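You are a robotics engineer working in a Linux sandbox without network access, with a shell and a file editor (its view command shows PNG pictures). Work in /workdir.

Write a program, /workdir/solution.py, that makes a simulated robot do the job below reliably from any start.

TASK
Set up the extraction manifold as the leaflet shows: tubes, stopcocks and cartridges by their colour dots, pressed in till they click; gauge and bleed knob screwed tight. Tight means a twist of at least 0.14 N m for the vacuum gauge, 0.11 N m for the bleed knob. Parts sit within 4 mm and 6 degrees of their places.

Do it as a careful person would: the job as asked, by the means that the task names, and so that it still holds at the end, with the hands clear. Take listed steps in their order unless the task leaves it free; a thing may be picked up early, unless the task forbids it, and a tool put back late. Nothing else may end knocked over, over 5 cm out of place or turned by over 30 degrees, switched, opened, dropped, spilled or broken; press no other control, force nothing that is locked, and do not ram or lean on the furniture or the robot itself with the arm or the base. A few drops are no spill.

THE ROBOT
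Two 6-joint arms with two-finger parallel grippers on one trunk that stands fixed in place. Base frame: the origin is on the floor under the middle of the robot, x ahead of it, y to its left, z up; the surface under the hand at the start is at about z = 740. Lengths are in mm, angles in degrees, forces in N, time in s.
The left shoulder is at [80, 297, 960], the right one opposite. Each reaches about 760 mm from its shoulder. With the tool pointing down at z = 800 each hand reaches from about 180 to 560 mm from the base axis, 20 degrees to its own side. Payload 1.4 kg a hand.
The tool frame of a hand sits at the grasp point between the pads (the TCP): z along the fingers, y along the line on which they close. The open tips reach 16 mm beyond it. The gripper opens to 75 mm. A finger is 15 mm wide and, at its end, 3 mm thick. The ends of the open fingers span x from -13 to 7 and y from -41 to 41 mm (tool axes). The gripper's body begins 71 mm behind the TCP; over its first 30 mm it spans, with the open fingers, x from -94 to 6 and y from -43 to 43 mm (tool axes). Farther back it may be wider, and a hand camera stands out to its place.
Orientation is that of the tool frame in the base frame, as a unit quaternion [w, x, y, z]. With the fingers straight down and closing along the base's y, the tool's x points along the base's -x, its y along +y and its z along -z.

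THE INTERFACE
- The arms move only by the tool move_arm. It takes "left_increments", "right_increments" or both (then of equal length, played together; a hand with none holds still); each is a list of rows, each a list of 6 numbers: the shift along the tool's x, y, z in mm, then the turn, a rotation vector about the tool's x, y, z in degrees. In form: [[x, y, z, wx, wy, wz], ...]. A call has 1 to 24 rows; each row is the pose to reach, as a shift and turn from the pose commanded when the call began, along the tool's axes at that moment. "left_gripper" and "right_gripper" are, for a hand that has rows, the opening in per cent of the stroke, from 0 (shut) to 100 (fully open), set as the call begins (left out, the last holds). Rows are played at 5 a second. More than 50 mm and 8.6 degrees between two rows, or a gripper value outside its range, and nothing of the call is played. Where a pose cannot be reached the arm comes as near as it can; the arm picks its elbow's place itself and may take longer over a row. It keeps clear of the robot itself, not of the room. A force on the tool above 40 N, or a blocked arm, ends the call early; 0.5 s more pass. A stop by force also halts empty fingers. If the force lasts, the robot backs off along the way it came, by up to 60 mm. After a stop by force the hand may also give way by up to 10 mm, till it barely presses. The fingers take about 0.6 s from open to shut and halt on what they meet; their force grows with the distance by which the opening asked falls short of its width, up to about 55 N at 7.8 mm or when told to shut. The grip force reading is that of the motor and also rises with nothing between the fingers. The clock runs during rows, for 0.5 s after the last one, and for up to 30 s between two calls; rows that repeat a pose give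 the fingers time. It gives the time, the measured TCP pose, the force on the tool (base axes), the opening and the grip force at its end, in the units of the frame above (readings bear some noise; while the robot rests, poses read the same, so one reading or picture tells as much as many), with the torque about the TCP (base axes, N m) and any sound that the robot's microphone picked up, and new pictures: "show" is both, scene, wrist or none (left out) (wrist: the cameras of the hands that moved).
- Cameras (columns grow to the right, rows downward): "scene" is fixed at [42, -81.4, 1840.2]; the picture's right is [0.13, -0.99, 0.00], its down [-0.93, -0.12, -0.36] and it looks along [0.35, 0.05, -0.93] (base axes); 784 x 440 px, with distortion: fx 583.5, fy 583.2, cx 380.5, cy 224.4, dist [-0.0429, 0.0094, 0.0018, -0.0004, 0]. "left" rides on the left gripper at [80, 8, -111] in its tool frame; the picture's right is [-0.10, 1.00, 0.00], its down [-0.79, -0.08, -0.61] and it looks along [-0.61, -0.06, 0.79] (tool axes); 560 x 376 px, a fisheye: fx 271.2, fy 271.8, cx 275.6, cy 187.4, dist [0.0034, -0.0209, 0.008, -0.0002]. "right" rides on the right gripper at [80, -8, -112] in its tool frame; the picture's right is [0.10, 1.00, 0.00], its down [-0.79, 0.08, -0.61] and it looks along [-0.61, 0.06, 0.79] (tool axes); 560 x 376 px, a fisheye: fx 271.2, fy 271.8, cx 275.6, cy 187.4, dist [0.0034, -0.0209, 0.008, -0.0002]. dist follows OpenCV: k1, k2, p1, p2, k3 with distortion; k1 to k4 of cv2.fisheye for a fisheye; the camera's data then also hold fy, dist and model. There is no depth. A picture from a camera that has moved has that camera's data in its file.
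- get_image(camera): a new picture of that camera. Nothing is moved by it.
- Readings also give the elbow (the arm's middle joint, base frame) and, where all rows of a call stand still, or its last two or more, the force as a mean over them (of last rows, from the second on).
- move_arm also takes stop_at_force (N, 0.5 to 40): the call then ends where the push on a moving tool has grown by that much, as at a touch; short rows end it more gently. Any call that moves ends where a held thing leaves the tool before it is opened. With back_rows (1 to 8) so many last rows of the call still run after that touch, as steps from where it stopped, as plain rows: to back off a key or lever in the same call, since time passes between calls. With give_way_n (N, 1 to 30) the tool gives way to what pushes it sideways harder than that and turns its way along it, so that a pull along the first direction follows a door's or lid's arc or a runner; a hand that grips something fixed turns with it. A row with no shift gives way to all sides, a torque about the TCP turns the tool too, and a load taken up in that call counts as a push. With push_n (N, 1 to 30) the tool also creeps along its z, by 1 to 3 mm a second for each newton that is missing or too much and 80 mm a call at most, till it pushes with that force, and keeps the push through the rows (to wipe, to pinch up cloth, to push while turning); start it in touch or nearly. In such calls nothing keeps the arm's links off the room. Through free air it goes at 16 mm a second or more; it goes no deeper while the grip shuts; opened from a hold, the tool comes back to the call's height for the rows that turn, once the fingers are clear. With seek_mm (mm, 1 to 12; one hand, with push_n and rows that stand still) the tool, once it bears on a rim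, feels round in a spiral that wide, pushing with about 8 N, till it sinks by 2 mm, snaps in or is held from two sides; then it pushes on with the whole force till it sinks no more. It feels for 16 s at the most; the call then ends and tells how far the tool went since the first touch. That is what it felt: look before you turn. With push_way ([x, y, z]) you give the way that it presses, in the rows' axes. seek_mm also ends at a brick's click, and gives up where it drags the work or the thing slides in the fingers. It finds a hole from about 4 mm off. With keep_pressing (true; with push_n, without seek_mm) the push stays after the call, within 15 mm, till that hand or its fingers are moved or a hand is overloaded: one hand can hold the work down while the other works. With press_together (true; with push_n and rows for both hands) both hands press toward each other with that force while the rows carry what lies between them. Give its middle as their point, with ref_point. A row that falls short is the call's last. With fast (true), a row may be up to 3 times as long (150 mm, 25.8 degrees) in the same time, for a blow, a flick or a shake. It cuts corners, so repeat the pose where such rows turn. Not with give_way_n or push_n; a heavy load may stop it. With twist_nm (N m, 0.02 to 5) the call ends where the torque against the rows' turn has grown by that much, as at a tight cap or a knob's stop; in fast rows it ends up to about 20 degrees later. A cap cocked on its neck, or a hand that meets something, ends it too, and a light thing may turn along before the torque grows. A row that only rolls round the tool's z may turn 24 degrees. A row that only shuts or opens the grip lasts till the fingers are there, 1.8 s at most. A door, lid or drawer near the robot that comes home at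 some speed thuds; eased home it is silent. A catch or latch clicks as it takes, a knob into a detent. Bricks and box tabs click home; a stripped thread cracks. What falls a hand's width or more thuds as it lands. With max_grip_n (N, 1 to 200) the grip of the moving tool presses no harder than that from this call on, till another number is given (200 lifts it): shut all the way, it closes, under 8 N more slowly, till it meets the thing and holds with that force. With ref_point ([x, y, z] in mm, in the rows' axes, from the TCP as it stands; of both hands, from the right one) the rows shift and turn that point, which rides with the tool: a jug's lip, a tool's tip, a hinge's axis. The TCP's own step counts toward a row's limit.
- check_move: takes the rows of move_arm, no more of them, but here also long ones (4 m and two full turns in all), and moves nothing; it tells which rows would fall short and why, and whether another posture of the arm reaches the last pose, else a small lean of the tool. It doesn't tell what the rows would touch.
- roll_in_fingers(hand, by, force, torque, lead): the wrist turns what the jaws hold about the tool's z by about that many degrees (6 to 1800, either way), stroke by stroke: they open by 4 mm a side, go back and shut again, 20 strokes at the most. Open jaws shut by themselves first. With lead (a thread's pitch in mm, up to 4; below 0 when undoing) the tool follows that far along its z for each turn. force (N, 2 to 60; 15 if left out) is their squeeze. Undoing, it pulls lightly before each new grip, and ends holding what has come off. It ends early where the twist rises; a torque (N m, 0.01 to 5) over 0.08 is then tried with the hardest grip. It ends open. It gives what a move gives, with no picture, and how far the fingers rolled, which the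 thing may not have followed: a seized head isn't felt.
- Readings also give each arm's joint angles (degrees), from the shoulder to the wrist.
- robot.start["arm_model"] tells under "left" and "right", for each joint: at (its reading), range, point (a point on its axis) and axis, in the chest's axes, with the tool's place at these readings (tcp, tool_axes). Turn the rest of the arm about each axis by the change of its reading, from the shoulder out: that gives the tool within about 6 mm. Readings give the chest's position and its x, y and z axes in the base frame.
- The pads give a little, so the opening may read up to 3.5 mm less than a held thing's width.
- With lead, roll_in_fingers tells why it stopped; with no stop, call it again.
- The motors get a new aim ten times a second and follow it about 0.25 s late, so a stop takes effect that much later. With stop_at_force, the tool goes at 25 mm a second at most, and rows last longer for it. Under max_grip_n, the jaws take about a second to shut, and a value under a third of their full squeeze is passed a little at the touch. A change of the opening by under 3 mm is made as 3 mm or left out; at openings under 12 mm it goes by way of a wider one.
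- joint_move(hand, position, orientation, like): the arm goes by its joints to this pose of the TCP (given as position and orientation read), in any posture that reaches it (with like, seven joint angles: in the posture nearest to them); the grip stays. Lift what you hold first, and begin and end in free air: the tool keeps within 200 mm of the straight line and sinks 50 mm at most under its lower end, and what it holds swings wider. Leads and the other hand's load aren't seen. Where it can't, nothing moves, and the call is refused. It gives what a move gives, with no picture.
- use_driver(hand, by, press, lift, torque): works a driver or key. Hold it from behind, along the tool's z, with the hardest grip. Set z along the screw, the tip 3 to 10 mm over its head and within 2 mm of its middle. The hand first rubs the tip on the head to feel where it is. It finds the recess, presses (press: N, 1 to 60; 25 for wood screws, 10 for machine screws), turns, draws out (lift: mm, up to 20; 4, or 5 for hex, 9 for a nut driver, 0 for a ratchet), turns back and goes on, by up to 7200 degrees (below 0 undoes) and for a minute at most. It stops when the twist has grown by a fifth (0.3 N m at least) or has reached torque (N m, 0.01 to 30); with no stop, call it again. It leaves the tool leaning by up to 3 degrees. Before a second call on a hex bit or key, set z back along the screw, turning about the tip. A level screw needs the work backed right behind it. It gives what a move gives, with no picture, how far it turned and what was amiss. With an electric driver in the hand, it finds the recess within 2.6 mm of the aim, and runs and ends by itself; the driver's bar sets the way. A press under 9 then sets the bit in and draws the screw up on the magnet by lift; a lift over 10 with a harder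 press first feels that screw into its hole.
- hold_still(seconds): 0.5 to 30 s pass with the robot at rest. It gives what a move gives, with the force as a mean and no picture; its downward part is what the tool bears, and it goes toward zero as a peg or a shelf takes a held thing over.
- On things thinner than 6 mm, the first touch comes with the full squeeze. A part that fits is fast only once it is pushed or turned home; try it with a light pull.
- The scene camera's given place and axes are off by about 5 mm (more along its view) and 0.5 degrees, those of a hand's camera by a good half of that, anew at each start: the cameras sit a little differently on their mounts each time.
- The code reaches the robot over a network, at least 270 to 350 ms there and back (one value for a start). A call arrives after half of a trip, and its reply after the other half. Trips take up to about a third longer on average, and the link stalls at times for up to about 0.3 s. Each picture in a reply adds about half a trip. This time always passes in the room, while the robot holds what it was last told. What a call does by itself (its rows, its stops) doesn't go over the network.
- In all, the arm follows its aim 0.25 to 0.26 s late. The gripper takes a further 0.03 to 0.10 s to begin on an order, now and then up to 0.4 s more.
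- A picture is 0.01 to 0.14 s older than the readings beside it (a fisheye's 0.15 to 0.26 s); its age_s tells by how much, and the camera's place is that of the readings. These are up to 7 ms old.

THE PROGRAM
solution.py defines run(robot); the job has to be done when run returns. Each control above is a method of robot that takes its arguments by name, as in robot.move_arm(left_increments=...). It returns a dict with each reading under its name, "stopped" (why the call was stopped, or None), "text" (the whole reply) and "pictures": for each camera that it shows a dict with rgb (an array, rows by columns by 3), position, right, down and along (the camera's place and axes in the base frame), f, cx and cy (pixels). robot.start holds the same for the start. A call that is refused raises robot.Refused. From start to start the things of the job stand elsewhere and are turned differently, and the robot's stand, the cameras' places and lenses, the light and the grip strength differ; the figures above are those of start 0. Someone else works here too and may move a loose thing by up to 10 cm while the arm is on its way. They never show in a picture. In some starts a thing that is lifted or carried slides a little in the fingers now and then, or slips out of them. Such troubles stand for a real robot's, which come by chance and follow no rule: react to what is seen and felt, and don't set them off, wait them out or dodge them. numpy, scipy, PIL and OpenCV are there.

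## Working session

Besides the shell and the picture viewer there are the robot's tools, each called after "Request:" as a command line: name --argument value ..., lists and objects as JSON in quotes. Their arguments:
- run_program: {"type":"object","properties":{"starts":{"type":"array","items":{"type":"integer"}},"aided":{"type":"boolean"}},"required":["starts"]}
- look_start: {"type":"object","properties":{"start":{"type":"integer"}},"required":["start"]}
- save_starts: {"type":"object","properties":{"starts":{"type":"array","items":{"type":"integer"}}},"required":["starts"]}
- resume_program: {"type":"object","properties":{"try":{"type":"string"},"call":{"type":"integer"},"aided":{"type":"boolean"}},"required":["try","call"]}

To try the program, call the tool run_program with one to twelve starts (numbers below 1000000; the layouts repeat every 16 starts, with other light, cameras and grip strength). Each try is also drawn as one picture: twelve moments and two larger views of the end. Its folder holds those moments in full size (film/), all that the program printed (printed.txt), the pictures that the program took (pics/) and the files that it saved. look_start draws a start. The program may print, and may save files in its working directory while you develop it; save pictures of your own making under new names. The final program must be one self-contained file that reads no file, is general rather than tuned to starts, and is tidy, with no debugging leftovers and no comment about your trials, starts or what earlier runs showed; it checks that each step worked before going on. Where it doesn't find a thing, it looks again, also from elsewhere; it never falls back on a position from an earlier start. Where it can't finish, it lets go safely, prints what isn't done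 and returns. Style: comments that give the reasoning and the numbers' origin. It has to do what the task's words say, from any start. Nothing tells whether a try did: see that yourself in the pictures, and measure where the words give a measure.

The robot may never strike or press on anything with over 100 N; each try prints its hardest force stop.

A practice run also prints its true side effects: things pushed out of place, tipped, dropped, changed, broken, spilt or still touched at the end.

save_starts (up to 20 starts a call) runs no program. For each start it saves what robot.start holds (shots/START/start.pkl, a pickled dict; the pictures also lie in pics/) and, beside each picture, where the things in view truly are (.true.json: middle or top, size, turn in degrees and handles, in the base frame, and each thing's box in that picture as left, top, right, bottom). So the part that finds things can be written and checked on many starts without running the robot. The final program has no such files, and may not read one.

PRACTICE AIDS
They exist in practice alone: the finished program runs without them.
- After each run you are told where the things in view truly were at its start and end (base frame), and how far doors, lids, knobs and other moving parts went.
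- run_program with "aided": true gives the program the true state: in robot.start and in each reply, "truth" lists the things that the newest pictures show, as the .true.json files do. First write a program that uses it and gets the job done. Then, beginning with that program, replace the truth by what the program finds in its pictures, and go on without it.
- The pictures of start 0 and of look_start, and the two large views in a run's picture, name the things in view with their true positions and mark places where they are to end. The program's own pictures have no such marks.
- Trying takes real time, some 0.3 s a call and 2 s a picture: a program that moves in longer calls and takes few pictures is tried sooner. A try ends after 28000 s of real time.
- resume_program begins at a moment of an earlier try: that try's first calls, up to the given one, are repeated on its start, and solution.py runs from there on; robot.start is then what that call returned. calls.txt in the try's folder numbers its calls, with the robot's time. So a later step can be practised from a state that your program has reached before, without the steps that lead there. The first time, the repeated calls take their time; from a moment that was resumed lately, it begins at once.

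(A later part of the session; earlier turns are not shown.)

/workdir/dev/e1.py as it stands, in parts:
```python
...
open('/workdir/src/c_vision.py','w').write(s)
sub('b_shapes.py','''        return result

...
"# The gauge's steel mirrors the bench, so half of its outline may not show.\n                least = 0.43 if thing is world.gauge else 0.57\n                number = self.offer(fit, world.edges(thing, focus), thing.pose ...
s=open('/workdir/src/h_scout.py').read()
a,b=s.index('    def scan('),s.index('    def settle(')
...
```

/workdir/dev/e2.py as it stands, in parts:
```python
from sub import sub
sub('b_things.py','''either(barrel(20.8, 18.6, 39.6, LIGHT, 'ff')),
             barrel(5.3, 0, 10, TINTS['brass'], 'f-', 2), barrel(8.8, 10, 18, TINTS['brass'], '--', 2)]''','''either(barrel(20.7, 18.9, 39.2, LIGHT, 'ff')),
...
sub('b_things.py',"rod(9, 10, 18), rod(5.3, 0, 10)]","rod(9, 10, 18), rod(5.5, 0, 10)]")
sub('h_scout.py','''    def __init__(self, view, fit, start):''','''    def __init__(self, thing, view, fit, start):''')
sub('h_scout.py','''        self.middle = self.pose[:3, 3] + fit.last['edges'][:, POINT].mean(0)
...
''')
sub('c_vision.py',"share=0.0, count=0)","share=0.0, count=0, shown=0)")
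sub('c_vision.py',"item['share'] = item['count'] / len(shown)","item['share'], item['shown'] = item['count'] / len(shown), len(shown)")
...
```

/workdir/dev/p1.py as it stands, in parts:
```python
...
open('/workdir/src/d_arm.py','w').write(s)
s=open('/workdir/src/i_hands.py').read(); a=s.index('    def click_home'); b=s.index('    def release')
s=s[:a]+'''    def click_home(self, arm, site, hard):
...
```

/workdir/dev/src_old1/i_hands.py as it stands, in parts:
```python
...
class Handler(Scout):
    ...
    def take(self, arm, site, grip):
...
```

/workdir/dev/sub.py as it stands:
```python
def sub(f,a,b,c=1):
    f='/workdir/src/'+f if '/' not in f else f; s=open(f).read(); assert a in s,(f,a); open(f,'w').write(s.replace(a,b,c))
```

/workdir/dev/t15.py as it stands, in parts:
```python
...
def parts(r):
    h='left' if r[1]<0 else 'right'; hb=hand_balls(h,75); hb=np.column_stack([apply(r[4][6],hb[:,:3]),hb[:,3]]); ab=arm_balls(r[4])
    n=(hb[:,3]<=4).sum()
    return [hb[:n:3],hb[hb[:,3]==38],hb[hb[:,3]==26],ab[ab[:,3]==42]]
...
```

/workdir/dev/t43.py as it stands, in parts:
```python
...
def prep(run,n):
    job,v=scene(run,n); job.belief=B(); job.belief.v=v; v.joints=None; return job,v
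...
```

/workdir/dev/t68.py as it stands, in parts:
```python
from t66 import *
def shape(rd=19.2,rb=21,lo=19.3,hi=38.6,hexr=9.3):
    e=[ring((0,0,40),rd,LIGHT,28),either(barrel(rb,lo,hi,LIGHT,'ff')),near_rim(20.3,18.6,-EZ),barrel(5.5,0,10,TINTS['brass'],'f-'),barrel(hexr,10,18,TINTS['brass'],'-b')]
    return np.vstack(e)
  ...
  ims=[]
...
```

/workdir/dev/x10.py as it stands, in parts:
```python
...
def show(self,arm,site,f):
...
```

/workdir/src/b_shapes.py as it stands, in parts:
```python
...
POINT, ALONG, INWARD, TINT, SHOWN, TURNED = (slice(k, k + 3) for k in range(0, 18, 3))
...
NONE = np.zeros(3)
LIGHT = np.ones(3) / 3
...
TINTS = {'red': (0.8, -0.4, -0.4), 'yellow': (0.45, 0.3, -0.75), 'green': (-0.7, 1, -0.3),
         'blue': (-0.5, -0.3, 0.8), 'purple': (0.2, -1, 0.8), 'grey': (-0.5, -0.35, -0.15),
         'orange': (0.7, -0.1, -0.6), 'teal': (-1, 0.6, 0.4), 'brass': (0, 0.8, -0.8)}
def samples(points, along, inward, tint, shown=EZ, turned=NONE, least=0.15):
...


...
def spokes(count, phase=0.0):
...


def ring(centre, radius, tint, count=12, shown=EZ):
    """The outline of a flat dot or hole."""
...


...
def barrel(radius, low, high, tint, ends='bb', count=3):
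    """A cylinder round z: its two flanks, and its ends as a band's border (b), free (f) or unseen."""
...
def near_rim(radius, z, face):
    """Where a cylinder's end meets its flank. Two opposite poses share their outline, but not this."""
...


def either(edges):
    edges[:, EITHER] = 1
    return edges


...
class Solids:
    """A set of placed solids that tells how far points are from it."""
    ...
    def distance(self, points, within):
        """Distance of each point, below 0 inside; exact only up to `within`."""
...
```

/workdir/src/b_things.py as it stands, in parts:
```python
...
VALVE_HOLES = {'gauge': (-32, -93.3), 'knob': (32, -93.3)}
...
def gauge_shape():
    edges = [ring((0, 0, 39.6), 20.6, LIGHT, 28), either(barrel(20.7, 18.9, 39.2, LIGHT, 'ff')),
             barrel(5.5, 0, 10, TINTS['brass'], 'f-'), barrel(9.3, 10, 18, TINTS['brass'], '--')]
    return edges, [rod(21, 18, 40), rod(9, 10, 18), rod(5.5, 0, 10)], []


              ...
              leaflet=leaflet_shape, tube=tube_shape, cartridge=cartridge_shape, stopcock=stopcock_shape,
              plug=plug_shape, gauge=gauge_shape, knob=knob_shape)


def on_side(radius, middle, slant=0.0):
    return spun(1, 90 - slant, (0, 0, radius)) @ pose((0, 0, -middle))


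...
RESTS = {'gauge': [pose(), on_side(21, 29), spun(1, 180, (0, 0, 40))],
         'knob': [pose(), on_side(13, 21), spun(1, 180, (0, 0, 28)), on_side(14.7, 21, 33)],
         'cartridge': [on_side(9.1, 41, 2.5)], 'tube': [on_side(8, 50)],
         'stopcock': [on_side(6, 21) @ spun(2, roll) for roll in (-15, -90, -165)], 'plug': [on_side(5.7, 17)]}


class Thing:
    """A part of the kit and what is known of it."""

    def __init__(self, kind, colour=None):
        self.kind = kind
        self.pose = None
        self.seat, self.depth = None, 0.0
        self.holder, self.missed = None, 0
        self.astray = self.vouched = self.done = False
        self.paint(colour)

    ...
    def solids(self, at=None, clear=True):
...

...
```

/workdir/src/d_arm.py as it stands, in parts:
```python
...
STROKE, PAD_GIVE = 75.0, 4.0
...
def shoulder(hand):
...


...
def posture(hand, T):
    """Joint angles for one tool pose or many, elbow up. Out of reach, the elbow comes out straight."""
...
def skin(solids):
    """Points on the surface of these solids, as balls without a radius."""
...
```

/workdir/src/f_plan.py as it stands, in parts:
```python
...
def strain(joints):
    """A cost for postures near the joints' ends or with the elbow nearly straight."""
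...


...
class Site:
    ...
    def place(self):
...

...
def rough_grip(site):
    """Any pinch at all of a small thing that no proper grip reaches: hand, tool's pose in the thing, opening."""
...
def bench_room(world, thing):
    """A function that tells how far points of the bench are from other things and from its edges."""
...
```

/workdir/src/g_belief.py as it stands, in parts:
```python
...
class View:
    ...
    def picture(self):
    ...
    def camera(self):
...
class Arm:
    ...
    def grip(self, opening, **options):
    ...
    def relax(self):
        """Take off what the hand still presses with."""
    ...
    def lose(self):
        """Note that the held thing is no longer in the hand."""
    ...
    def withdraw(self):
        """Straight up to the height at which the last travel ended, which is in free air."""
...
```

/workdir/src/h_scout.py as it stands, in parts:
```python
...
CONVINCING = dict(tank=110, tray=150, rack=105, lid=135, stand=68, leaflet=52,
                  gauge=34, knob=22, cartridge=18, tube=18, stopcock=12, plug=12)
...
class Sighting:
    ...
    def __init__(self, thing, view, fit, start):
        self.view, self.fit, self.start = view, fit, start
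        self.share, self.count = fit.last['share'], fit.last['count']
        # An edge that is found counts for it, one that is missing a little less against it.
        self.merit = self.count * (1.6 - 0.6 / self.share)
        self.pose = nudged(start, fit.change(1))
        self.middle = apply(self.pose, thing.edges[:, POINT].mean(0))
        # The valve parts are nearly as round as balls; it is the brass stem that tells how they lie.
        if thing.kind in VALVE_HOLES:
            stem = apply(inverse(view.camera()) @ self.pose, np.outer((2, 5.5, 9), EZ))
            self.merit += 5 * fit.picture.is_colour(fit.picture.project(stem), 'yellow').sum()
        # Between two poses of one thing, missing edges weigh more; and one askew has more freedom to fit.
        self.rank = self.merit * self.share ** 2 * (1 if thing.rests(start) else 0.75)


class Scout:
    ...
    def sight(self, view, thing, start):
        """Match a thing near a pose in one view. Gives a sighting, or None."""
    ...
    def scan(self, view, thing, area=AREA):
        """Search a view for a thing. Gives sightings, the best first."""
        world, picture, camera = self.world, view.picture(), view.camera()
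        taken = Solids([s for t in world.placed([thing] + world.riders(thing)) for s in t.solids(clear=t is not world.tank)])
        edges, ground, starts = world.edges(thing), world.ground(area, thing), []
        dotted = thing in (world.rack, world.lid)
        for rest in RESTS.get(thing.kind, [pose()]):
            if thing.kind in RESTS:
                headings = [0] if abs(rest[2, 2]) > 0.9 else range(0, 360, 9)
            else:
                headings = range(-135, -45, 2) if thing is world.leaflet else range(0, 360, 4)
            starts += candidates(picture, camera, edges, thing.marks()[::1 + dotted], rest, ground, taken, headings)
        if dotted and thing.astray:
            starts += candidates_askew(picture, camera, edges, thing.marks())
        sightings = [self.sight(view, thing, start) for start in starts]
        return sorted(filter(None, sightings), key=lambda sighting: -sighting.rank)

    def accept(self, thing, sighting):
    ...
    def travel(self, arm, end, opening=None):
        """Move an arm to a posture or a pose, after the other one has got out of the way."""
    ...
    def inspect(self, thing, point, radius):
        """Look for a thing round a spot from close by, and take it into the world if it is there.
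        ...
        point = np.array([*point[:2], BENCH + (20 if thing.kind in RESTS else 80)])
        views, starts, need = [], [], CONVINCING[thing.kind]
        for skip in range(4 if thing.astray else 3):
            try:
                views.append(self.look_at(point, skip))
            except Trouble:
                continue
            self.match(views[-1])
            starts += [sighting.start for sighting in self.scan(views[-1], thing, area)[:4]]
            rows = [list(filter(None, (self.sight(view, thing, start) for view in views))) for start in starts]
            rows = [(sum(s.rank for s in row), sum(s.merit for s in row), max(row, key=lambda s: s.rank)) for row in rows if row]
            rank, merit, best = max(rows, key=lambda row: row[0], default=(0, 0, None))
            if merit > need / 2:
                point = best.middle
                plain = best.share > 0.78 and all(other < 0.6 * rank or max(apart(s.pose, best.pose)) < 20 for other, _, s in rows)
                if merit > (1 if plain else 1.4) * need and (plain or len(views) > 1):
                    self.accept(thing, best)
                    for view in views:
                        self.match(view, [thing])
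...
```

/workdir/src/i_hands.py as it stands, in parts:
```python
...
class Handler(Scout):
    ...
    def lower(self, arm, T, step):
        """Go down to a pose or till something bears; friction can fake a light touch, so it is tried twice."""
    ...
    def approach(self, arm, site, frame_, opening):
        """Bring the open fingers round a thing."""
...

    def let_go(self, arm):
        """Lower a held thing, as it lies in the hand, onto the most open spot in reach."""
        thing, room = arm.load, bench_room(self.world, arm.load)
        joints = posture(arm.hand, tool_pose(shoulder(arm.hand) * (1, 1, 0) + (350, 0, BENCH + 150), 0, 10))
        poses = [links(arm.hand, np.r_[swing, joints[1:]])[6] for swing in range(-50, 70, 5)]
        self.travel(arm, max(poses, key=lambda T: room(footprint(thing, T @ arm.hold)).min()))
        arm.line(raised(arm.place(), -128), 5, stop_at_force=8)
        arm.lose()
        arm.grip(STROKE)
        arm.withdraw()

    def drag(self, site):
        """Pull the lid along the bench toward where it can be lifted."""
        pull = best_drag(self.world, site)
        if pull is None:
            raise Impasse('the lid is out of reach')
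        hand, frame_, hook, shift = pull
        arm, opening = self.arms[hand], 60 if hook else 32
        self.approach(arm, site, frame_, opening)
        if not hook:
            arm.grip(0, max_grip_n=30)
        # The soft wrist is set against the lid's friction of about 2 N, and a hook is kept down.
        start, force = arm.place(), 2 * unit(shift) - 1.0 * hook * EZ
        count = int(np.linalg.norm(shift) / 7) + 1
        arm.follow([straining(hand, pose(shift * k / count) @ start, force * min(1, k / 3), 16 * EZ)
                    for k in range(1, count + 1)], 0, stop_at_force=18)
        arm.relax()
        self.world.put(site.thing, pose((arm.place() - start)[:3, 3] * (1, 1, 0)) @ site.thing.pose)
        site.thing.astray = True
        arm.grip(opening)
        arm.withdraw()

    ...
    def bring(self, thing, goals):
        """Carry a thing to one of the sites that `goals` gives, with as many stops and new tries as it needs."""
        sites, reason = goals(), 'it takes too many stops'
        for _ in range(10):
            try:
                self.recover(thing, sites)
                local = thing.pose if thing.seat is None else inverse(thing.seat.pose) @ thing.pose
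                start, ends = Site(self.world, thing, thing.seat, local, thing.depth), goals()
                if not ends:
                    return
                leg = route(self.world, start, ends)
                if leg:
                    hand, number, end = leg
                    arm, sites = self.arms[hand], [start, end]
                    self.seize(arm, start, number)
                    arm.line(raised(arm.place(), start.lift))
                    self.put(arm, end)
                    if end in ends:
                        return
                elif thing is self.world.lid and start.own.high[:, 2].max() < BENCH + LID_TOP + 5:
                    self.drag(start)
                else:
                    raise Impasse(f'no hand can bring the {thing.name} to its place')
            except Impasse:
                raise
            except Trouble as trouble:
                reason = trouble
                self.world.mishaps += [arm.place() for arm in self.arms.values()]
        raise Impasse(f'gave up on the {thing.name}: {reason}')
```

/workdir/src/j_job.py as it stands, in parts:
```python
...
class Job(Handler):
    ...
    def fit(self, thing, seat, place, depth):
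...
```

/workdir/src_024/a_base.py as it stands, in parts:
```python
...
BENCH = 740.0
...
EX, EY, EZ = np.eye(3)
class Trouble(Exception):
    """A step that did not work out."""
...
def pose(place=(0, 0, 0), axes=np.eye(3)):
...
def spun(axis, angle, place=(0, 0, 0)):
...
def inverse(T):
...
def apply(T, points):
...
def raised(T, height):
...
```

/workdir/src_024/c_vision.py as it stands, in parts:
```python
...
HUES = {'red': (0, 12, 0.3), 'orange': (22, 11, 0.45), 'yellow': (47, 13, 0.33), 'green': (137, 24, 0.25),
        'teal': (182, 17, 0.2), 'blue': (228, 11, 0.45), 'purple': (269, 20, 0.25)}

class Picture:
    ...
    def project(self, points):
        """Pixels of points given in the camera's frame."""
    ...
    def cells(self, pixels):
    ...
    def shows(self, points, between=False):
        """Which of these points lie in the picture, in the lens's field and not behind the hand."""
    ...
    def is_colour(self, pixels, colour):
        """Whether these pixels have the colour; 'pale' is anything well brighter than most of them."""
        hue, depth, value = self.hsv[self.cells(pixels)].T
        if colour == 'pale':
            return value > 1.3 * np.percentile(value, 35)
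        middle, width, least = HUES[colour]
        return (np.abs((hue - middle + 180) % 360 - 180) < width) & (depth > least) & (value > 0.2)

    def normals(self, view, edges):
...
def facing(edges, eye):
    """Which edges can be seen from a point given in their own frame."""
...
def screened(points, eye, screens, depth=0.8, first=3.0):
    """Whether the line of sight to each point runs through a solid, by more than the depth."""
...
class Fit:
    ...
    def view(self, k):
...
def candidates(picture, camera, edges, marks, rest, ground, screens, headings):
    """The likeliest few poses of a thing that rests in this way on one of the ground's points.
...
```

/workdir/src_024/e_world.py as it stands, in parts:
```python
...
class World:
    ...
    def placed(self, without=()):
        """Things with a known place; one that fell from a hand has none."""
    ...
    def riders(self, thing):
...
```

```bash
cd /workdir/dev; export OMP_NUM_THREADS=1; cat > p3.py <<'EOF'
from sub import sub
sub('b_things.py','''either(barrel(20.7, 18.9, 39.2, LIGHT, 'ff')),
             barrel(5.5, 0, 10, TINTS['brass'], 'f-'), barrel(9.3, 10, 18, TINTS['brass'], '--')]''','''either(barrel(20.7, 18.1, 40, LIGHT, 'ff')), near_rim(20.3, 18.6, -EZ),
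             barrel(5.5, 0, 10, TINTS['brass'], 'f-'), barrel(9.3, 9.2, 18, TINTS['brass'], 'f-')]''')
sub('b_things.py','''

class Thing:''','''
# One that fell or was pushed may also lean on something.
PROPPED = {'gauge': [on_side(23, 29, slant) for slant in (-22, 22)], 'knob': [on_side(14, 21, -22)],
           'cartridge': [on_side(18, 41, slant) for slant in (-20, 20)], 'tube': [on_side(22, 50, slant) for slant in (-18, 18)]}


class Thing:''')
s=open('/workdir/src/b_things.py').read().replace("on_side(5.7, 17)]}\n\n#","on_side(5.7, 17)]}\n#"); open('/workdir/src/b_things.py','w').write(s)
sub('h_scout.py','''        taken = Solids([s for t in world.placed([thing] + world.riders(thing)) for s in t.solids(clear=t is not world.tank)])
        edges, ground, starts = world.edges(thing), world.ground(area, thing), []
''','''        others = [s for t in world.placed([thing] + world.riders(thing)) for s in t.solids(clear=t is not world.tank)]
        taken, edges, ground, starts = Solids(others), world.edges(thing), world.ground(area, thing), []
''')
sub('h_scout.py',"for rest in RESTS.get(thing.kind, [pose()]):\n            if thing.kind in RESTS:","for rest in RESTS.get(thing.kind, [pose()]) + PROPPED.get(thing.kind, []) * thing.astray:\n            if thing.kind in RESTS:")
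sub('h_scout.py','''        sightings = [self.sight(view, thing, start) for start in starts]
        return sorted(filter(None, sightings), key=lambda sighting: -sighting.rank)
''','''        sightings = list(filter(None, (self.sight(view, thing, start) for start in starts)))
        # Two things cannot be in one place.
        if thing.kind in VALVE_HOLES and sightings:
            points = skin(others)[:, :3]
            sightings = [s for s in sightings if Solids(thing.solids(s.pose)).distance(points, 0).min() > -6]
        return sorted(sightings, key=lambda sighting: -sighting.rank)
''')
sub('i_hands.py','''                    self.drag(start)
                else:''','''                    self.drag(start)
                elif thing.kind in RESTS and thing.seat is None:
                    self.fetch(start)
                else:''')
s=open('/workdir/src/i_hands.py').read(); a=s.index('    def let_go'); b=s.index('    def drag')
s=s[:a]+'''    def let_go(self, arm):
        """Lower a held thing, leaning as it does, onto the most open spot in reach."""
        thing, room, now = arm.load, bench_room(self.world, arm.load), pose(axes=arm.place()[:3, :3])
        points = skin(thing.solids(now @ arm.hold))[:, :3]
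        height = BENCH + 30 - min(points[:, 2].min(), -12)
        spots = [spun(2, swing, shoulder(arm.hand) * (1, 1, 0)) @ spun(2, yaw, (radius, 0, height))
                 for swing in range(-72, 73, 8) for radius in (280, 350, 420) for yaw in range(0, 360, 20)]
        spot = min(spots, key=lambda T: strain(posture(arm.hand, T @ now)) + 600 / max(room(apply(T, points)).min(), 1))
        self.travel(arm, spot @ now)
        self.lower(arm, raised(spot @ now, -36), 3)
        arm.relax()
        arm.lose()
        arm.grip(STROKE)
        arm.withdraw()

    def fetch(self, site):
        """Get a small thing out of an awkward place with any pinch, and put it where it can be taken properly."""
        hand, frame_, opening = rough_grip(site)
        arm, thing = self.arms[hand], site.thing
        self.approach(arm, site, frame_, opening)
        arm.grip(0, max_grip_n=25)
        if arm.gap < 3:
            thing.astray = True
            arm.grip(opening)
            raise Trouble(f'the fingers missed the {thing.name}')
        # It may still turn between the pads, so only nearly shut fingers mean that it is lost.
        arm.take(thing, inverse(frame_), PAD_GIVE + 3, opening)
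        arm.withdraw()
        self.let_go(arm)

'''+s[b:]
open('/workdir/src/i_hands.py','w').write(s)
EOF
python p3.py; cat > t71.py <<'EOF'
from t69 import *
def insp(run,ns,c,kind='gauge',astray=True):
    job,_=prep(run,ns[-1]); V=[prep(run,n)[1] for n in ns]; w=job.world; t=getattr(w,kind) if kind!='cartridge' else [t for t in w.parts[kind] if t.seat is None][0]; t.astray=astray; t.pose=pose((*c,900)); got=[]
    def look_at(p,skip):
        if skip>=len(V): raise Trouble('x')
        job.belief.v=V[skip]; job.used=skip+1; return V[skip]
    job.look_at=look_at; job.match=lambda *a:None; job.accept=lambda t,s:got.append(s)
    t0=time.time(); job.inspect(t,np.array([*c,760]),140); print(run[9:],ns,job.used,show(got),[round(getattr(job.sight(v,t,got[0].start),'merit',0)) for v in V] if got else '',f'{time.time()-t0:.0f}s',flush=True)
if __name__=='__main__':
    for run,ns,c in G: insp('024_start'+run,ns,c)
    insp('024_start46',(54,56,125),(624,-153),'knob')
EOF
python t71.py
```

```text
38 (53, 57) 2 52/72@234,-372,760^-0.00h-169 [33, 52] 2s
38 (101, 106) 2 33/64@281,28,759^0.01h-89 [32, 33] 3s
5 (67, 70, 75) 2 54/68@582,-8,766^-0.35h-123 [54, 34, 12] 2s
5 (125, 138) 2 59/89@585,-35,758^0.35h114 [0, 59] 2s
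3 (101, 112) 2 43/80@588,-130,761^0.00h-67 [22, 43] 4s
3 (51, 56) 2 32/64@636,-85,758^1.00h133 [32, 25] 3s
41 (52, 54) 2   2s
34 (52, 54) 2 31/69@533,-275,757^1.00h-114 [31, 30] 3s
5 (142, 145, 150) 3   5s
5 (153, 155, 158) 3   4s
5 (160, 162, 165) 3   2s
5 (169, 174, 180) 3 23/53@514,202,793^0.03h-9 [23, 18, 22] 5s
46 (54, 56, 125) 1 41/90@624,-152,755^1.00h-95 [41, 40, 38] 0s
```

```bash
cd /workdir/dev; export OMP_NUM_THREADS=1; cat > p4.py <<'EOF'
from sub import sub
sub('b_shapes.py','''def either(edges):''','''def coat(radius, low, high, bore=0.0):
    """Samples spread over a cylinder's flank and ends; the lower end has a hole."""
    flank = [samples(radius * spokes(12) + z * EZ, EZ, EZ, NONE, spokes(12), least=0.5) for z in np.linspace(low, high, 4)[1:3]]
    ends = [ring((0, 0, z), r, NONE, 6, face) for z, face, inner in ((low, -EZ, bore), (high, EZ, 0))
            for r in np.linspace(inner, radius, 4)[1:3]]
    return np.vstack(flank + ends)


def either(edges):''')
sub('b_things.py','''

def on_side(''','''
# The valve parts are nearly as round as balls, so their colours have to tell how they lie: each
# surface with its colour, the merit of showing it, and the cost of not showing it.
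COATS = {'gauge': [(coat(5.5, 0, 16), 'brass', 20, 8), (coat(21, 18, 40, 11), 'dull', 0, 100)],
         'knob': [(coat(3.6, 0, 12), 'brass', 15, 4), (coat(13, 14, 28, 7), 'orange', 0, 20)]}


def on_side(''')
s=open('/workdir/src/b_things.py').read().replace("knob=knob_shape)\n\n#","knob=knob_shape)\n#"); open('/workdir/src/b_things.py','w').write(s)
s=open('/workdir/src/h_scout.py').read(); a=s.index("        # The valve parts are nearly as round"); b=s.index("        # Between two poses")
s=s[:a]+'''        eye = inverse(fit.view(1))[:3, 3]
        for surface, colour, merit, cost in COATS.get(thing.kind, ()):
            points = surface[facing(surface, eye), POINT]
            seen = apply(fit.view(1), points[~screened(points, eye, Solids(thing.solids(pose())))])
            pixels = fit.picture.project(seen[fit.picture.shows(seen)])
            if len(pixels) > 2:
                self.merit += (merit + cost) * fit.picture.is_colour(pixels, colour).mean() - cost
'''+s[b:]; open('/workdir/src/h_scout.py','w').write(s)
sub('c_vision.py',"'purple': (269, 20, 0.25)}","'purple': (269, 20, 0.25), 'brass': (48, 16, 0.25)}")
sub('c_vision.py','''        middle, width, least = HUES[colour]
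''','''        if colour == 'dull':
            return (depth < 0.45) | (value < 0.2)
        middle, width, least = HUES[colour]
''')
sub('c_vision.py',"(value > 0.2)\n","(value > (0.08 if colour == 'brass' else 0.2))\n")
sub('b_things.py','20.6, LIGHT, 28)','20.6, LIGHT, 36)')
sub('h_scout.py',"sum(s.merit for s in row), max(row","sum(sorted(s.merit for s in row)[-2:]), max(row")
EOF
python p4.py; python t71.py; python t65.py knob 024_{46,12,34,42,3,33}
```

```text
38 (53, 57) 2 25/72@234,-372,760^-0.00h-169 [26, 25] 2s
38 (101, 106) 2 58/65@281,28,759^0.01h-89 [11, 58] 3s
5 (67, 70, 75) 3   4s
5 (125, 138) 2 63/90@585,-34,758^0.35h115 [0, 63] 2s
3 (101, 112) 2   4s
3 (51, 56) 2 34/68@636,-85,758^1.00h149 [34, 26] 3s
41 (52, 54) 2   3s
34 (52, 54) 2 37/71@533,-275,757^1.00h-121 [37, 26] 3s
5 (142, 145, 150) 3   5s
5 (153, 155, 158) 3   4s
5 (160, 162, 165) 3   2s
5 (169, 174, 180) 3   5s
46 (54, 56, 125) 1 37/90@624,-152,755^1.00h-95 [37, 36, 31] 0s
1 46 54 27/88@624,-153^1.0 2/74@633,-142^0.0 -1/56@634,-142^-1.0
2 46 56 28/88@624,-153^1.0 -1/66@635,-139^0.0 -2/62@632,-140^0.0
3 46 125 22/84@624,-152^1.0 6/81@634,-162^0.0 1/69@634,-160^-0.4
4 12 54 33/85@281,-392^-1.0 10/70@282,-394^0.0 4/60@276,-385^1.0
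5 34 57 37/100@204,-373^1.0 2/57@204,-377^-1.0 2/68@205,-380^0.5
6 34 62 7/66@204,-373^1.0 -1/42@205,-373^0.5 -2/54@209,-368^0.5
7 34 137 17/95@214,-311^-0.0 8/69@212,-314^1.0 2/72@212,-322^0.0
8 42 52 36/92@345,-95^1.0 2/51@349,-103^0.5 -3/58@351,-104^0.0
9 3 62 48/100@329,-168^1.0 4/57@332,-175^0.5 -0/48@331,-177^0.5
10 33 53 47/100@350,-396^1.0 1/45@357,-399^0.5 -1/42@359,-401^0.5
```

```bash
cd /workdir/dev; export OMP_NUM_THREADS=1; cat > t72.py <<'EOF'
from t69 import *
ims=[]
for run,n,kind,c in (('38',53,'gauge',(232,-373)),('38',57,'gauge',(232,-373)),('38',101,'gauge',(279,26)),('38',106,'gauge',(279,26)),('5',67,'gauge',(590,-10)),('5',138,'gauge',(590,-10)),('3',112,'gauge',(590,-130)),('34',137,'knob',(214,-311))):
    job,v=prep('024_start'+run,n); t=getattr(job.world,kind); t.astray=True; t.pose=pose((*c,900))
    s=max(job.scan(v,t,[(m-60,m+60) for m in c]),key=lambda s:s.count*s.share); fit=s.fit; eye=inverse(fit.view(1))[:3,3]; print(run,n,show([s]))
    for surface,colour,*_ in COATS[kind]:
        p=surface[facing(surface,eye),POINT]; p=p[~screened(p,eye,Solids(t.solids(pose())))]; px=fit.picture.project(apply(fit.view(1),p)); ok=fit.picture.is_colour(px,colour)
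        print('   ',colour,ok.sum(),len(ok),(fit.picture.hsv[fit.picture.cells(px)][~ok][:5]*(1,100,100)).round().astype(int).tolist())
EOF
python t72.py
```

```text
38 53 23/53@233,-372,761^0.00h-165
    brass 0 0 []
    dull 12 12 []
38 57 16/64@233,-374,758^-0.00h-169
    brass 0 0 []
    dull 14 16 [[41, 54, 45], [41, 50, 58]]
38 101 8/51@280,26,761^-0.00h-89
    brass 0 0 []
    dull 15 16 [[44, 60, 25]]
38 106 59/67@281,27,760^0.01h-88
    brass 3 3 []
    dull 18 18 []
5 67 30/47@586,-2,761^-1.00h-37
    brass 3 3 []
    dull 18 18 []
5 138 63/90@585,-34,758^0.35h115
    brass 2 3 [[84, 7, 39]]
    dull 18 18 []
3 112 16/78@588,-130,761^0.00h-67
    brass 0 3 [[192, 19, 32], [194, 10, 58], [206, 7, 82]]
    dull 14 18 [[185, 48, 56], [185, 50, 54], [185, 49, 55], [184, 48, 55]]
34 137 19/95@214,-311,753^-0.00h-97
    brass 0 0 []
    orange 0 12 [[209, 20, 27], [210, 22, 29], [212, 18, 29], [41, 51, 31], [41, 58, 55]]
```

```bash
cd /workdir/dev; export OMP_NUM_THREADS=1; python - <<'EOF'
from sub import sub
sub('h_scout.py',"        eye = inverse(fit.view(1))[:3, 3]\n","        eye = apply(inverse(self.pose), view.camera()[:3, 3])\n")
sub('h_scout.py',"seen = apply(fit.view(1), points[~screened","seen = apply(inverse(view.camera()) @ self.pose, points[~screened")
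EOF
python t71.py; python t65.py knob 024_{46,12,34,42,3,33};  python t65.py gauge 024_{5,3,46,12,34,42,33,36,38,39,41,43} | cut -c1-75
```

```text
38 (53, 57) 2 54/72@234,-372,760^-0.00h-169 [46, 54] 2s
38 (101, 106) 2 48/65@281,28,759^0.01h-89 [37, 48] 3s
5 (67, 70, 75) 3   4s
5 (125, 138) 2 44/67@578,-15,767^-0.47h-123 [48, 44] 2s
3 (101, 112) 2 38/78@588,-130,761^0.00h-67 [19, 38] 4s
3 (51, 56) 2 34/68@636,-85,758^1.00h149 [34, 26] 3s
41 (52, 54) 2   2s
34 (52, 54) 2 37/71@533,-275,757^1.00h-121 [37, 26] 3s
5 (142, 145, 150) 3   4s
5 (153, 155, 158) 3   4s
5 (160, 162, 165) 3   2s
5 (169, 174, 180) 3 28/53@514,202,793^0.03h-9 [28, 23, 23] 4s
46 (54, 56, 125) 1 37/90@624,-152,755^1.00h-95 [37, 36, 31] 0s
1 46 54 27/88@624,-153^1.0 15/74@633,-142^0.0 5/56@634,-142^-1.0
2 46 56 28/88@624,-153^1.0 9/66@635,-139^0.0 6/62@632,-140^0.0
3 46 125 22/84@624,-152^1.0 20/81@634,-162^0.0 8/62@637,-164^-1.0
4 12 54 48/85@281,-392^-1.0 19/70@282,-394^0.0 4/60@276,-385^1.0
5 34 57 37/100@204,-373^1.0 11/68@205,-380^0.5 11/68@204,-380^0.5
6 34 62 7/66@204,-373^1.0 4/54@209,-368^0.5 1/50@205,-367^0.5
7 34 137 49/95@214,-311^-0.0 10/72@212,-322^0.0 10/58@214,-310^0.5
8 42 52 36/92@345,-95^1.0 4/58@351,-104^0.0 3/56@351,-107^0.5
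9 3 62 48/100@329,-168^1.0 3/57@332,-175^0.5 3/51@333,-177^-1.0
10 33 53 47/100@350,-396^1.0 2/51@361,-399^0.0 1/44@360,-399^-1.0
1 5 52 52/93@547,-61^1.0
2 5 67 5/49@586,-2^-1.0 4/42@590,18^-0.0 -1/40@594,-4^-0.0
3 5 70 -0/48@589,33^-0.0
4 5 75 2/46@594,-8^-0.0 0/41@601,-12^0.4 -0/52@606,-12^-0.4
5 5 125 7/49@588,-15^0.0 7/53@580,-2^-0.5 4/45@580,-4^-0.4
6 5 132 2/50@557,2^0.4 1/43@568,-3^0.4 0/47@472,93^-1.0
7 5 138 17/90@585,-35^0.3 13/64@578,-14^-0.5 12/61@579,-18^-0.4
8 5 142 3/50@502,216^-0.1 -1/41@421,307^0.4
9 5 145 8/57@586,138^-0.4 5/51@606,88^-0.4 3/51@607,79^-0.0
10 5 150 -2/43@415,292^-0.4 -4/43@417,294^-0.0
11 5 153 -0/43@455,-546^1.0 -5/46@546,-288^0.4
12 5 155 6/47@493,-423^1.0 3/39@490,-415^-0.0 2/41@482,-415^-0.0
13 5 158 0/44@591,-309^1.0 -0/39@477,-453^-1.0 -0/43@484,-438^-0.3
14 5 160 
15 5 162 -1/41@516,-90^1.0
16 5 165 
17 5 169 1/56@516,207^0.0 -1/63@527,204^0.4 -1/55@524,200^0.3
18 5 174 9/62@447,369^0.0 5/45@444,370^-0.0 4/49@405,299^1.0
19 5 180 2/42@523,183^0.4 2/41@510,203^-0.0 2/40@521,191^-0.0
20 3 51 17/69@635,-85^1.0 2/46@656,-129^-0.0
21 3 56 11/63@636,-86^1.0 4/52@685,-69^-0.0 2/45@682,-63^-0.0
22 3 77 12/65@635,-87^1.0 2/52@651,-129^-0.3 1/42@655,-132^-0.0
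23 3 82 7/62@678,-69^-0.3 6/56@684,-69^-0.0 6/57@636,-87^1.0
24 3 101 6/61@728,-220^0.4 3/53@605,-135^0.4 3/52@730,-229^0.4
25 3 106 2/50@729,-304^0.4 2/45@560,-277^-0.0 2/49@721,-310^0.4
26 3 112 21/72@589,-127^0.0 4/55@587,-131^0.3 4/56@592,-130^0.4
27 46 50 32/82@274,10^1.0 2/45@293,-17^0.0
28 12 52 40/87@265,-457^1.0 5/53@280,-486^0.0
29 34 52 21/74@549,-241^-0.0 19/71@533,-275^1.0 2/46@551,-248^0.0
30 34 54 9/61@533,-275^1.0
31 42 50 42/88@363,77^1.0 5/54@390,59^0.0 2/47@387,54^0.0
32 33 51 40/87@370,-475^1.0 2/46@401,-484^0.0 1/43@402,-491^0.0
33 36 52 27/74@302,-286^1.0
34 38 53 12/53@233,-372^0.0 4/40@241,-369^-1.0 2/40@236,-374^0.0
35 38 57 28/72@234,-372^-0.0 18/63@233,-374^-0.0
36 38 101 7/48@280,26^-0.0 3/39@279,27^0.0 3/40@277,28^-0.4
37 38 106 22/67@281,28^0.0 2/46@289,32^-0.0 2/48@286,27^0.4
38 39 50 32/88@336,-353^1.0 6/56@371,-359^0.0 2/49@365,-356^-0.0
39 41 52 17/73@630,-201^1.0 8/60@668,-220^-0.0 3/48@669,-214^-0.0
40 41 54 -5/44@656,-196^-0.0 -6/55@629,-202^1.0
41 43 50 37/85@344,-102^1.0 6/54@363,-128^0.0 1/43@358,-130^-0.0
42 43 55 50/91@344,-101^1.0 4/51@371,-83^-0.0
```

```bash
cd /workdir/dev; export OMP_NUM_THREADS=1; python - <<'EOF'
from sub import sub
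sub('h_scout.py',"            starts += candidates(picture, camera, edges, thing.marks()[::1 + dotted], rest, ground, taken, headings)\n",
"""            # The gauge shows either its dial or its stem, so each gets candidates of its own.
            for marks in zip(thing.marks()) if thing is world.gauge else [thing.marks()[::1 + dotted]]:
                starts += candidates(picture, camera, edges, marks, rest, ground, taken, headings)
""")
sub('h_scout.py',"thing, area)[:4]]","thing, area)[:6]]")
sub('h_scout.py',"        # Between two poses of one thing,","""        # Small things roll off large ones, whose dots and parts are what is most often mistaken for them.
        if thing.kind in RESTS and Solids(thing.solids(start)).low[:, 2].min() > BENCH + 12:
            self.merit -= CONVINCING[thing.kind] / 3
        # Between two poses of one thing,""")
EOF
python t71.py
```

```text
38 (53, 57) 2 54/72@234,-372,760^-0.00h-169 [46, 54] 3s
38 (101, 106) 2 48/65@281,28,759^0.01h-89 [37, 48] 3s
5 (67, 70, 75) 2 67/71@581,-8,766^-0.35h-122 [67, 48, 13] 3s
5 (125, 138) 2 56/68@578,-15,767^-0.46h-120 [51, 56] 3s
3 (101, 112) 2 38/78@588,-130,761^0.00h-67 [19, 38] 4s
3 (51, 56) 2 34/68@636,-85,758^1.00h149 [34, 26] 3s
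41 (52, 54) 2   3s
34 (52, 54) 2 37/71@533,-275,757^1.00h-121 [37, 26] 3s
5 (142, 145, 150) 3   5s
5 (153, 155, 158) 3   4s
5 (160, 162, 165) 3   2s
5 (169, 174, 180) 3   5s
46 (54, 56, 125) 1 37/90@624,-152,755^1.00h-95 [37, 36, 31] 0s
```

```bash
cd /workdir; ls; wc -l src/*.py; cat dev/mk.sh
```

```text
dev
pics
runs
shots
solution.py
src
src_023
src_024
start0
v
   103 src/a_base.py
   149 src/b_shapes.py
   164 src/b_things.py
   320 src/c_vision.py
   143 src/d_arm.py
    75 src/e_world.py
   447 src/f_plan.py
   271 src/g_belief.py
   347 src/h_scout.py
   229 src/i_hands.py
   184 src/j_job.py
  2432 total
#!/bin/bash
cd /workdir; cat src/*.py dev/harness.py dev/$1 > solution.py; python -m py_compile solution.py && rm -rf __pycache__
```

```bash
cd /workdir; cat src/j_job.py
```

```text
# ---------------------------------------------------------------- the job

# Valve parts: how deep they drop before the thread takes, how deep they end, the pitch, and a
# grip that slips at about 0.35 N m. So the fingers act as a torque wrench, at twice what is asked.
THREADS = {'gauge': (4.5, 8.5, 1.25, 24), 'knob': (0, 6.5, 1.1, 26)}
# The rise of the twist, over what the joints' friction takes, that counts as tight.
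TIGHT = 0.17


class Job(Handler):
    """The steps of the leaflet."""

    def __init__(self, robot):
        super().__init__(robot)
        self.reasons = {}

    def fit(self, thing, seat, place, depth):
        def goals():
            there = thing.seat is seat and not thing.astray and apart(thing.pose, seat.pose @ pose(place))[0] < 10
            return [] if there else [Site(self.world, thing, seat, pose(place), depth)]

        self.bring(thing, goals)

    def fit_valve(self, thing):
        tank, depth = self.world.tank, THREADS[thing.kind][0]
        place = *VALVE_HOLES[thing.kind], BLOCK_TOP - depth
        self.fit(thing, tank, place, depth)
        for _ in range(3):
            self.screw(thing)
            if thing.done:
                return
            self.put(thing.holder, Site(self.world, thing, tank, pose(place), depth))
        raise Trouble(f'the thread of the {thing.name} does not take')

    def screw(self, thing):
        """Turn a valve part clockwise, stroke by stroke, till the fingers slip on it.

        After the first turn it gets a light pull; if the thread has not taken, it stays in the hand.
        """
        world, (first, last, pitch, squeeze) = self.world, THREADS[thing.kind]
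        hole = pose((*VALVE_HOLES[thing.kind], BLOCK_TOP))
        hand, frame_, angle = best_stroke(Site(world, thing, world.tank, raised(hole, -last)))
        arm, width = self.arms[hand], ROUND_GRIPS[thing.kind][0]
        angles, opening = np.linspace(0, angle, int(angle / 7.5) + 2), width + 2 * SLACK
        site = Site(world, thing, world.tank, raised(hole, -thing.depth))
        thing.pose = site.at

        def at(angle_, depth):
            return world.tank.pose @ raised(hole, -min(depth, last)) @ spun(2, -angle_) @ frame_

        # The arm's error changes along the stroke, so its far end gets a picture too.
        self.travel(arm, at(angle, thing.depth - site.hover(frame_)), opening)
        self.match(arm.view())
        self.approach(arm, site, frame_, opening)
        twists, length = [0.0] * 3, round(360 * (last - first) / pitch)
        for turned in range(round(360 * (thing.depth - first) / pitch), length + 4 * 360, angle):
            # In the first turn the hand runs ahead of the thread, which presses the part into it.
            depth, lead = first + pitch * turned / 360, pitch / 360 + (turned < 360) / angle
            arm.follow([at(a, depth + lead * a) for a in angles[1:]], 0.5, True, opening=0, max_grip_n=squeeze)
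            twists.append(arm.torque[2])
            if abs(arm.gap - width) > PAD_GIVE:
                arm.relax()
                arm.grip(opening)
                world.mishaps.append(arm.place())
                thing.astray = turned < 360
                raise Trouble(f'the fingers slipped off the {thing.name}')
            if turned < 360 <= turned + angle and not self.holds_fast(arm):
                arm.take(thing, inverse(frame_), width, width)
                arm.withdraw()
                return
            arm.follow([at(a, depth + pitch * angle / 360) for a in angles[-2::-1]], 0, True, opening=opening)
            limit = np.clip(np.median(twists), 0, 0.08) + TIGHT
            thing.done = min(twists[-3:]) > limit
            if turned >= 360:
                thing.depth = last if thing.done else min(depth, last)
                thing.pose = world.tank.pose @ raised(hole, -thing.depth)
            if thing.done:
                arm.withdraw()
                return
            # Past the thread's length, a weak twist means that the fingers slip too soon.
            if turned > length and twists[-1] <= limit:
                squeeze = min(1.1 * squeeze, 45)
        raise Impasse(f'the {thing.name} does not get tight')

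    def holds_fast(self, arm):
        start = arm.place()
        arm.line(raised(start, 9), 1.5, stop_at_force=7)
        if (arm.place() - start)[2, 3] > 5.5:
            return False
        arm.line(start, 2, trust=0)
        return True

    def fit_into_tank(self, thing, height):
        """The rack and the lid: a picture has to show them in place."""
        tank = self.world.tank
        self.fit(thing, tank, (0, 0, height), TANK_RIM - height)
        arm = min(self.arms.values(), key=lambda some: apart(some.place(), tank.pose)[0])
        for skip in range(3):
            if thing in self.match(self.look_at(apply(tank.pose, (0, 0, 140)), skip) if skip else arm.view())[1]:
                if max(apart(thing.pose, raised(tank.pose, height))) < 4:
                    thing.done = True
                    return
        raise Trouble(f'the {thing.name} does not sit right')

    def fit_tube(self, tube):
        self.fit(tube, self.world.rack, (PORTS[tube.colour], 0, 4), RACK_TOP - 4)
        tube.done = True

    def stand_up(self, part):
        """A lying part goes into the tray first, while the lid is not yet in the way."""
        with contextlib.suppress(Trouble):
            self.bring(part, lambda: [] if part.seat else free_holes(self.world, part))

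    def fit_on_lid(self, part):
        """Stopcocks and the plug go 7 mm into the lid, cartridges 8 mm into the stopcocks."""
        lid, x = self.world.lid, PORTS[part.colour or 'grey']
        height, depth = (LID_TOP + 20, 8) if part.kind == 'cartridge' else (LID_TOP - 7, 7)
        if part.kind == 'cartridge' and not any(t.kind == 'stopcock' and t.colour == part.colour for t in self.world.riders(lid)):
            raise Impasse(f'the {part.name} has no stopcock to go on')
        if part.seat is lid and not part.astray:
            self.press_again(part)
        else:
            self.fit(part, lid, (x, 0, height), depth)
        if not part.done:
            raise Trouble(f'the {part.name} was not heard to click')

    def press_again(self, part):
        """Press a part that stands in its socket, with the grip that suits that place best."""
        site = Site(self.world, part, part.seat, inverse(part.seat.pose) @ part.pose, part.depth)
        cost, hand, number = transfer(site, site)
        if np.isinf(cost):
            raise Impasse(f'no hand gets at the {part.name}')
        arm, frame_ = self.arms[hand], site.table.frame[number]
        self.seize(arm, site, number)
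        self.click_home(arm, site, hard=True)
        self.release(arm, site, frame_ @ arm.hold)

    def attempt(self, step, things):
        """Do a step for each of the things; one that fails is tried again after the others."""
        for _ in range(3):
            for thing in things:
                if not thing.done:
                    try:
                        step(thing)
                    except Trouble as trouble:
                        self.reasons[thing] = trouble
        return all(thing.done for thing in things)

    def assemble(self):
        world = self.world
        # From the far port to the near one, so that nothing is carried over parts that stand already.
        tubes, cartridges, stopcocks = (sorted(world.parts[kind], key=lambda t: -PORTS[t.colour]) for kind in TRAY_ROWS)
        self.attempt(self.fit_valve, [world.gauge, world.knob])
        if self.attempt(lambda rack: self.fit_into_tank(rack, TANK_FLOOR), [world.rack]) and self.attempt(self.fit_tube, tubes):
            for cartridge in cartridges:
                self.stand_up(cartridge)
            if self.attempt(lambda lid: self.fit_into_tank(lid, LID_HEIGHT), [world.lid]):
                self.attempt(self.fit_on_lid, [world.plug] + stopcocks)
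                self.attempt(self.fit_on_lid, cartridges)

    def finish(self):
        """Empty hands, out of the way, and a word on what is left."""
        for arm in self.arms.values():
            with contextlib.suppress(Trouble):
                arm.withdraw()
                if arm.load:
                    self.set_down(arm)
                self.travel(arm, PARKED)
        world = self.world
        for thing in world.things:
            if not thing.done and thing not in (world.tank, world.tray, world.stand, world.leaflet):
                print(f'Not done: the {thing.name} ({self.reasons.get(thing, "an earlier step failed")}).')


def run(robot):
    job = Job(robot)
    try:
        job.survey()
        job.assemble()
    except Trouble as trouble:
        print(f'Stopped: {trouble}.')
    job.finish()
```

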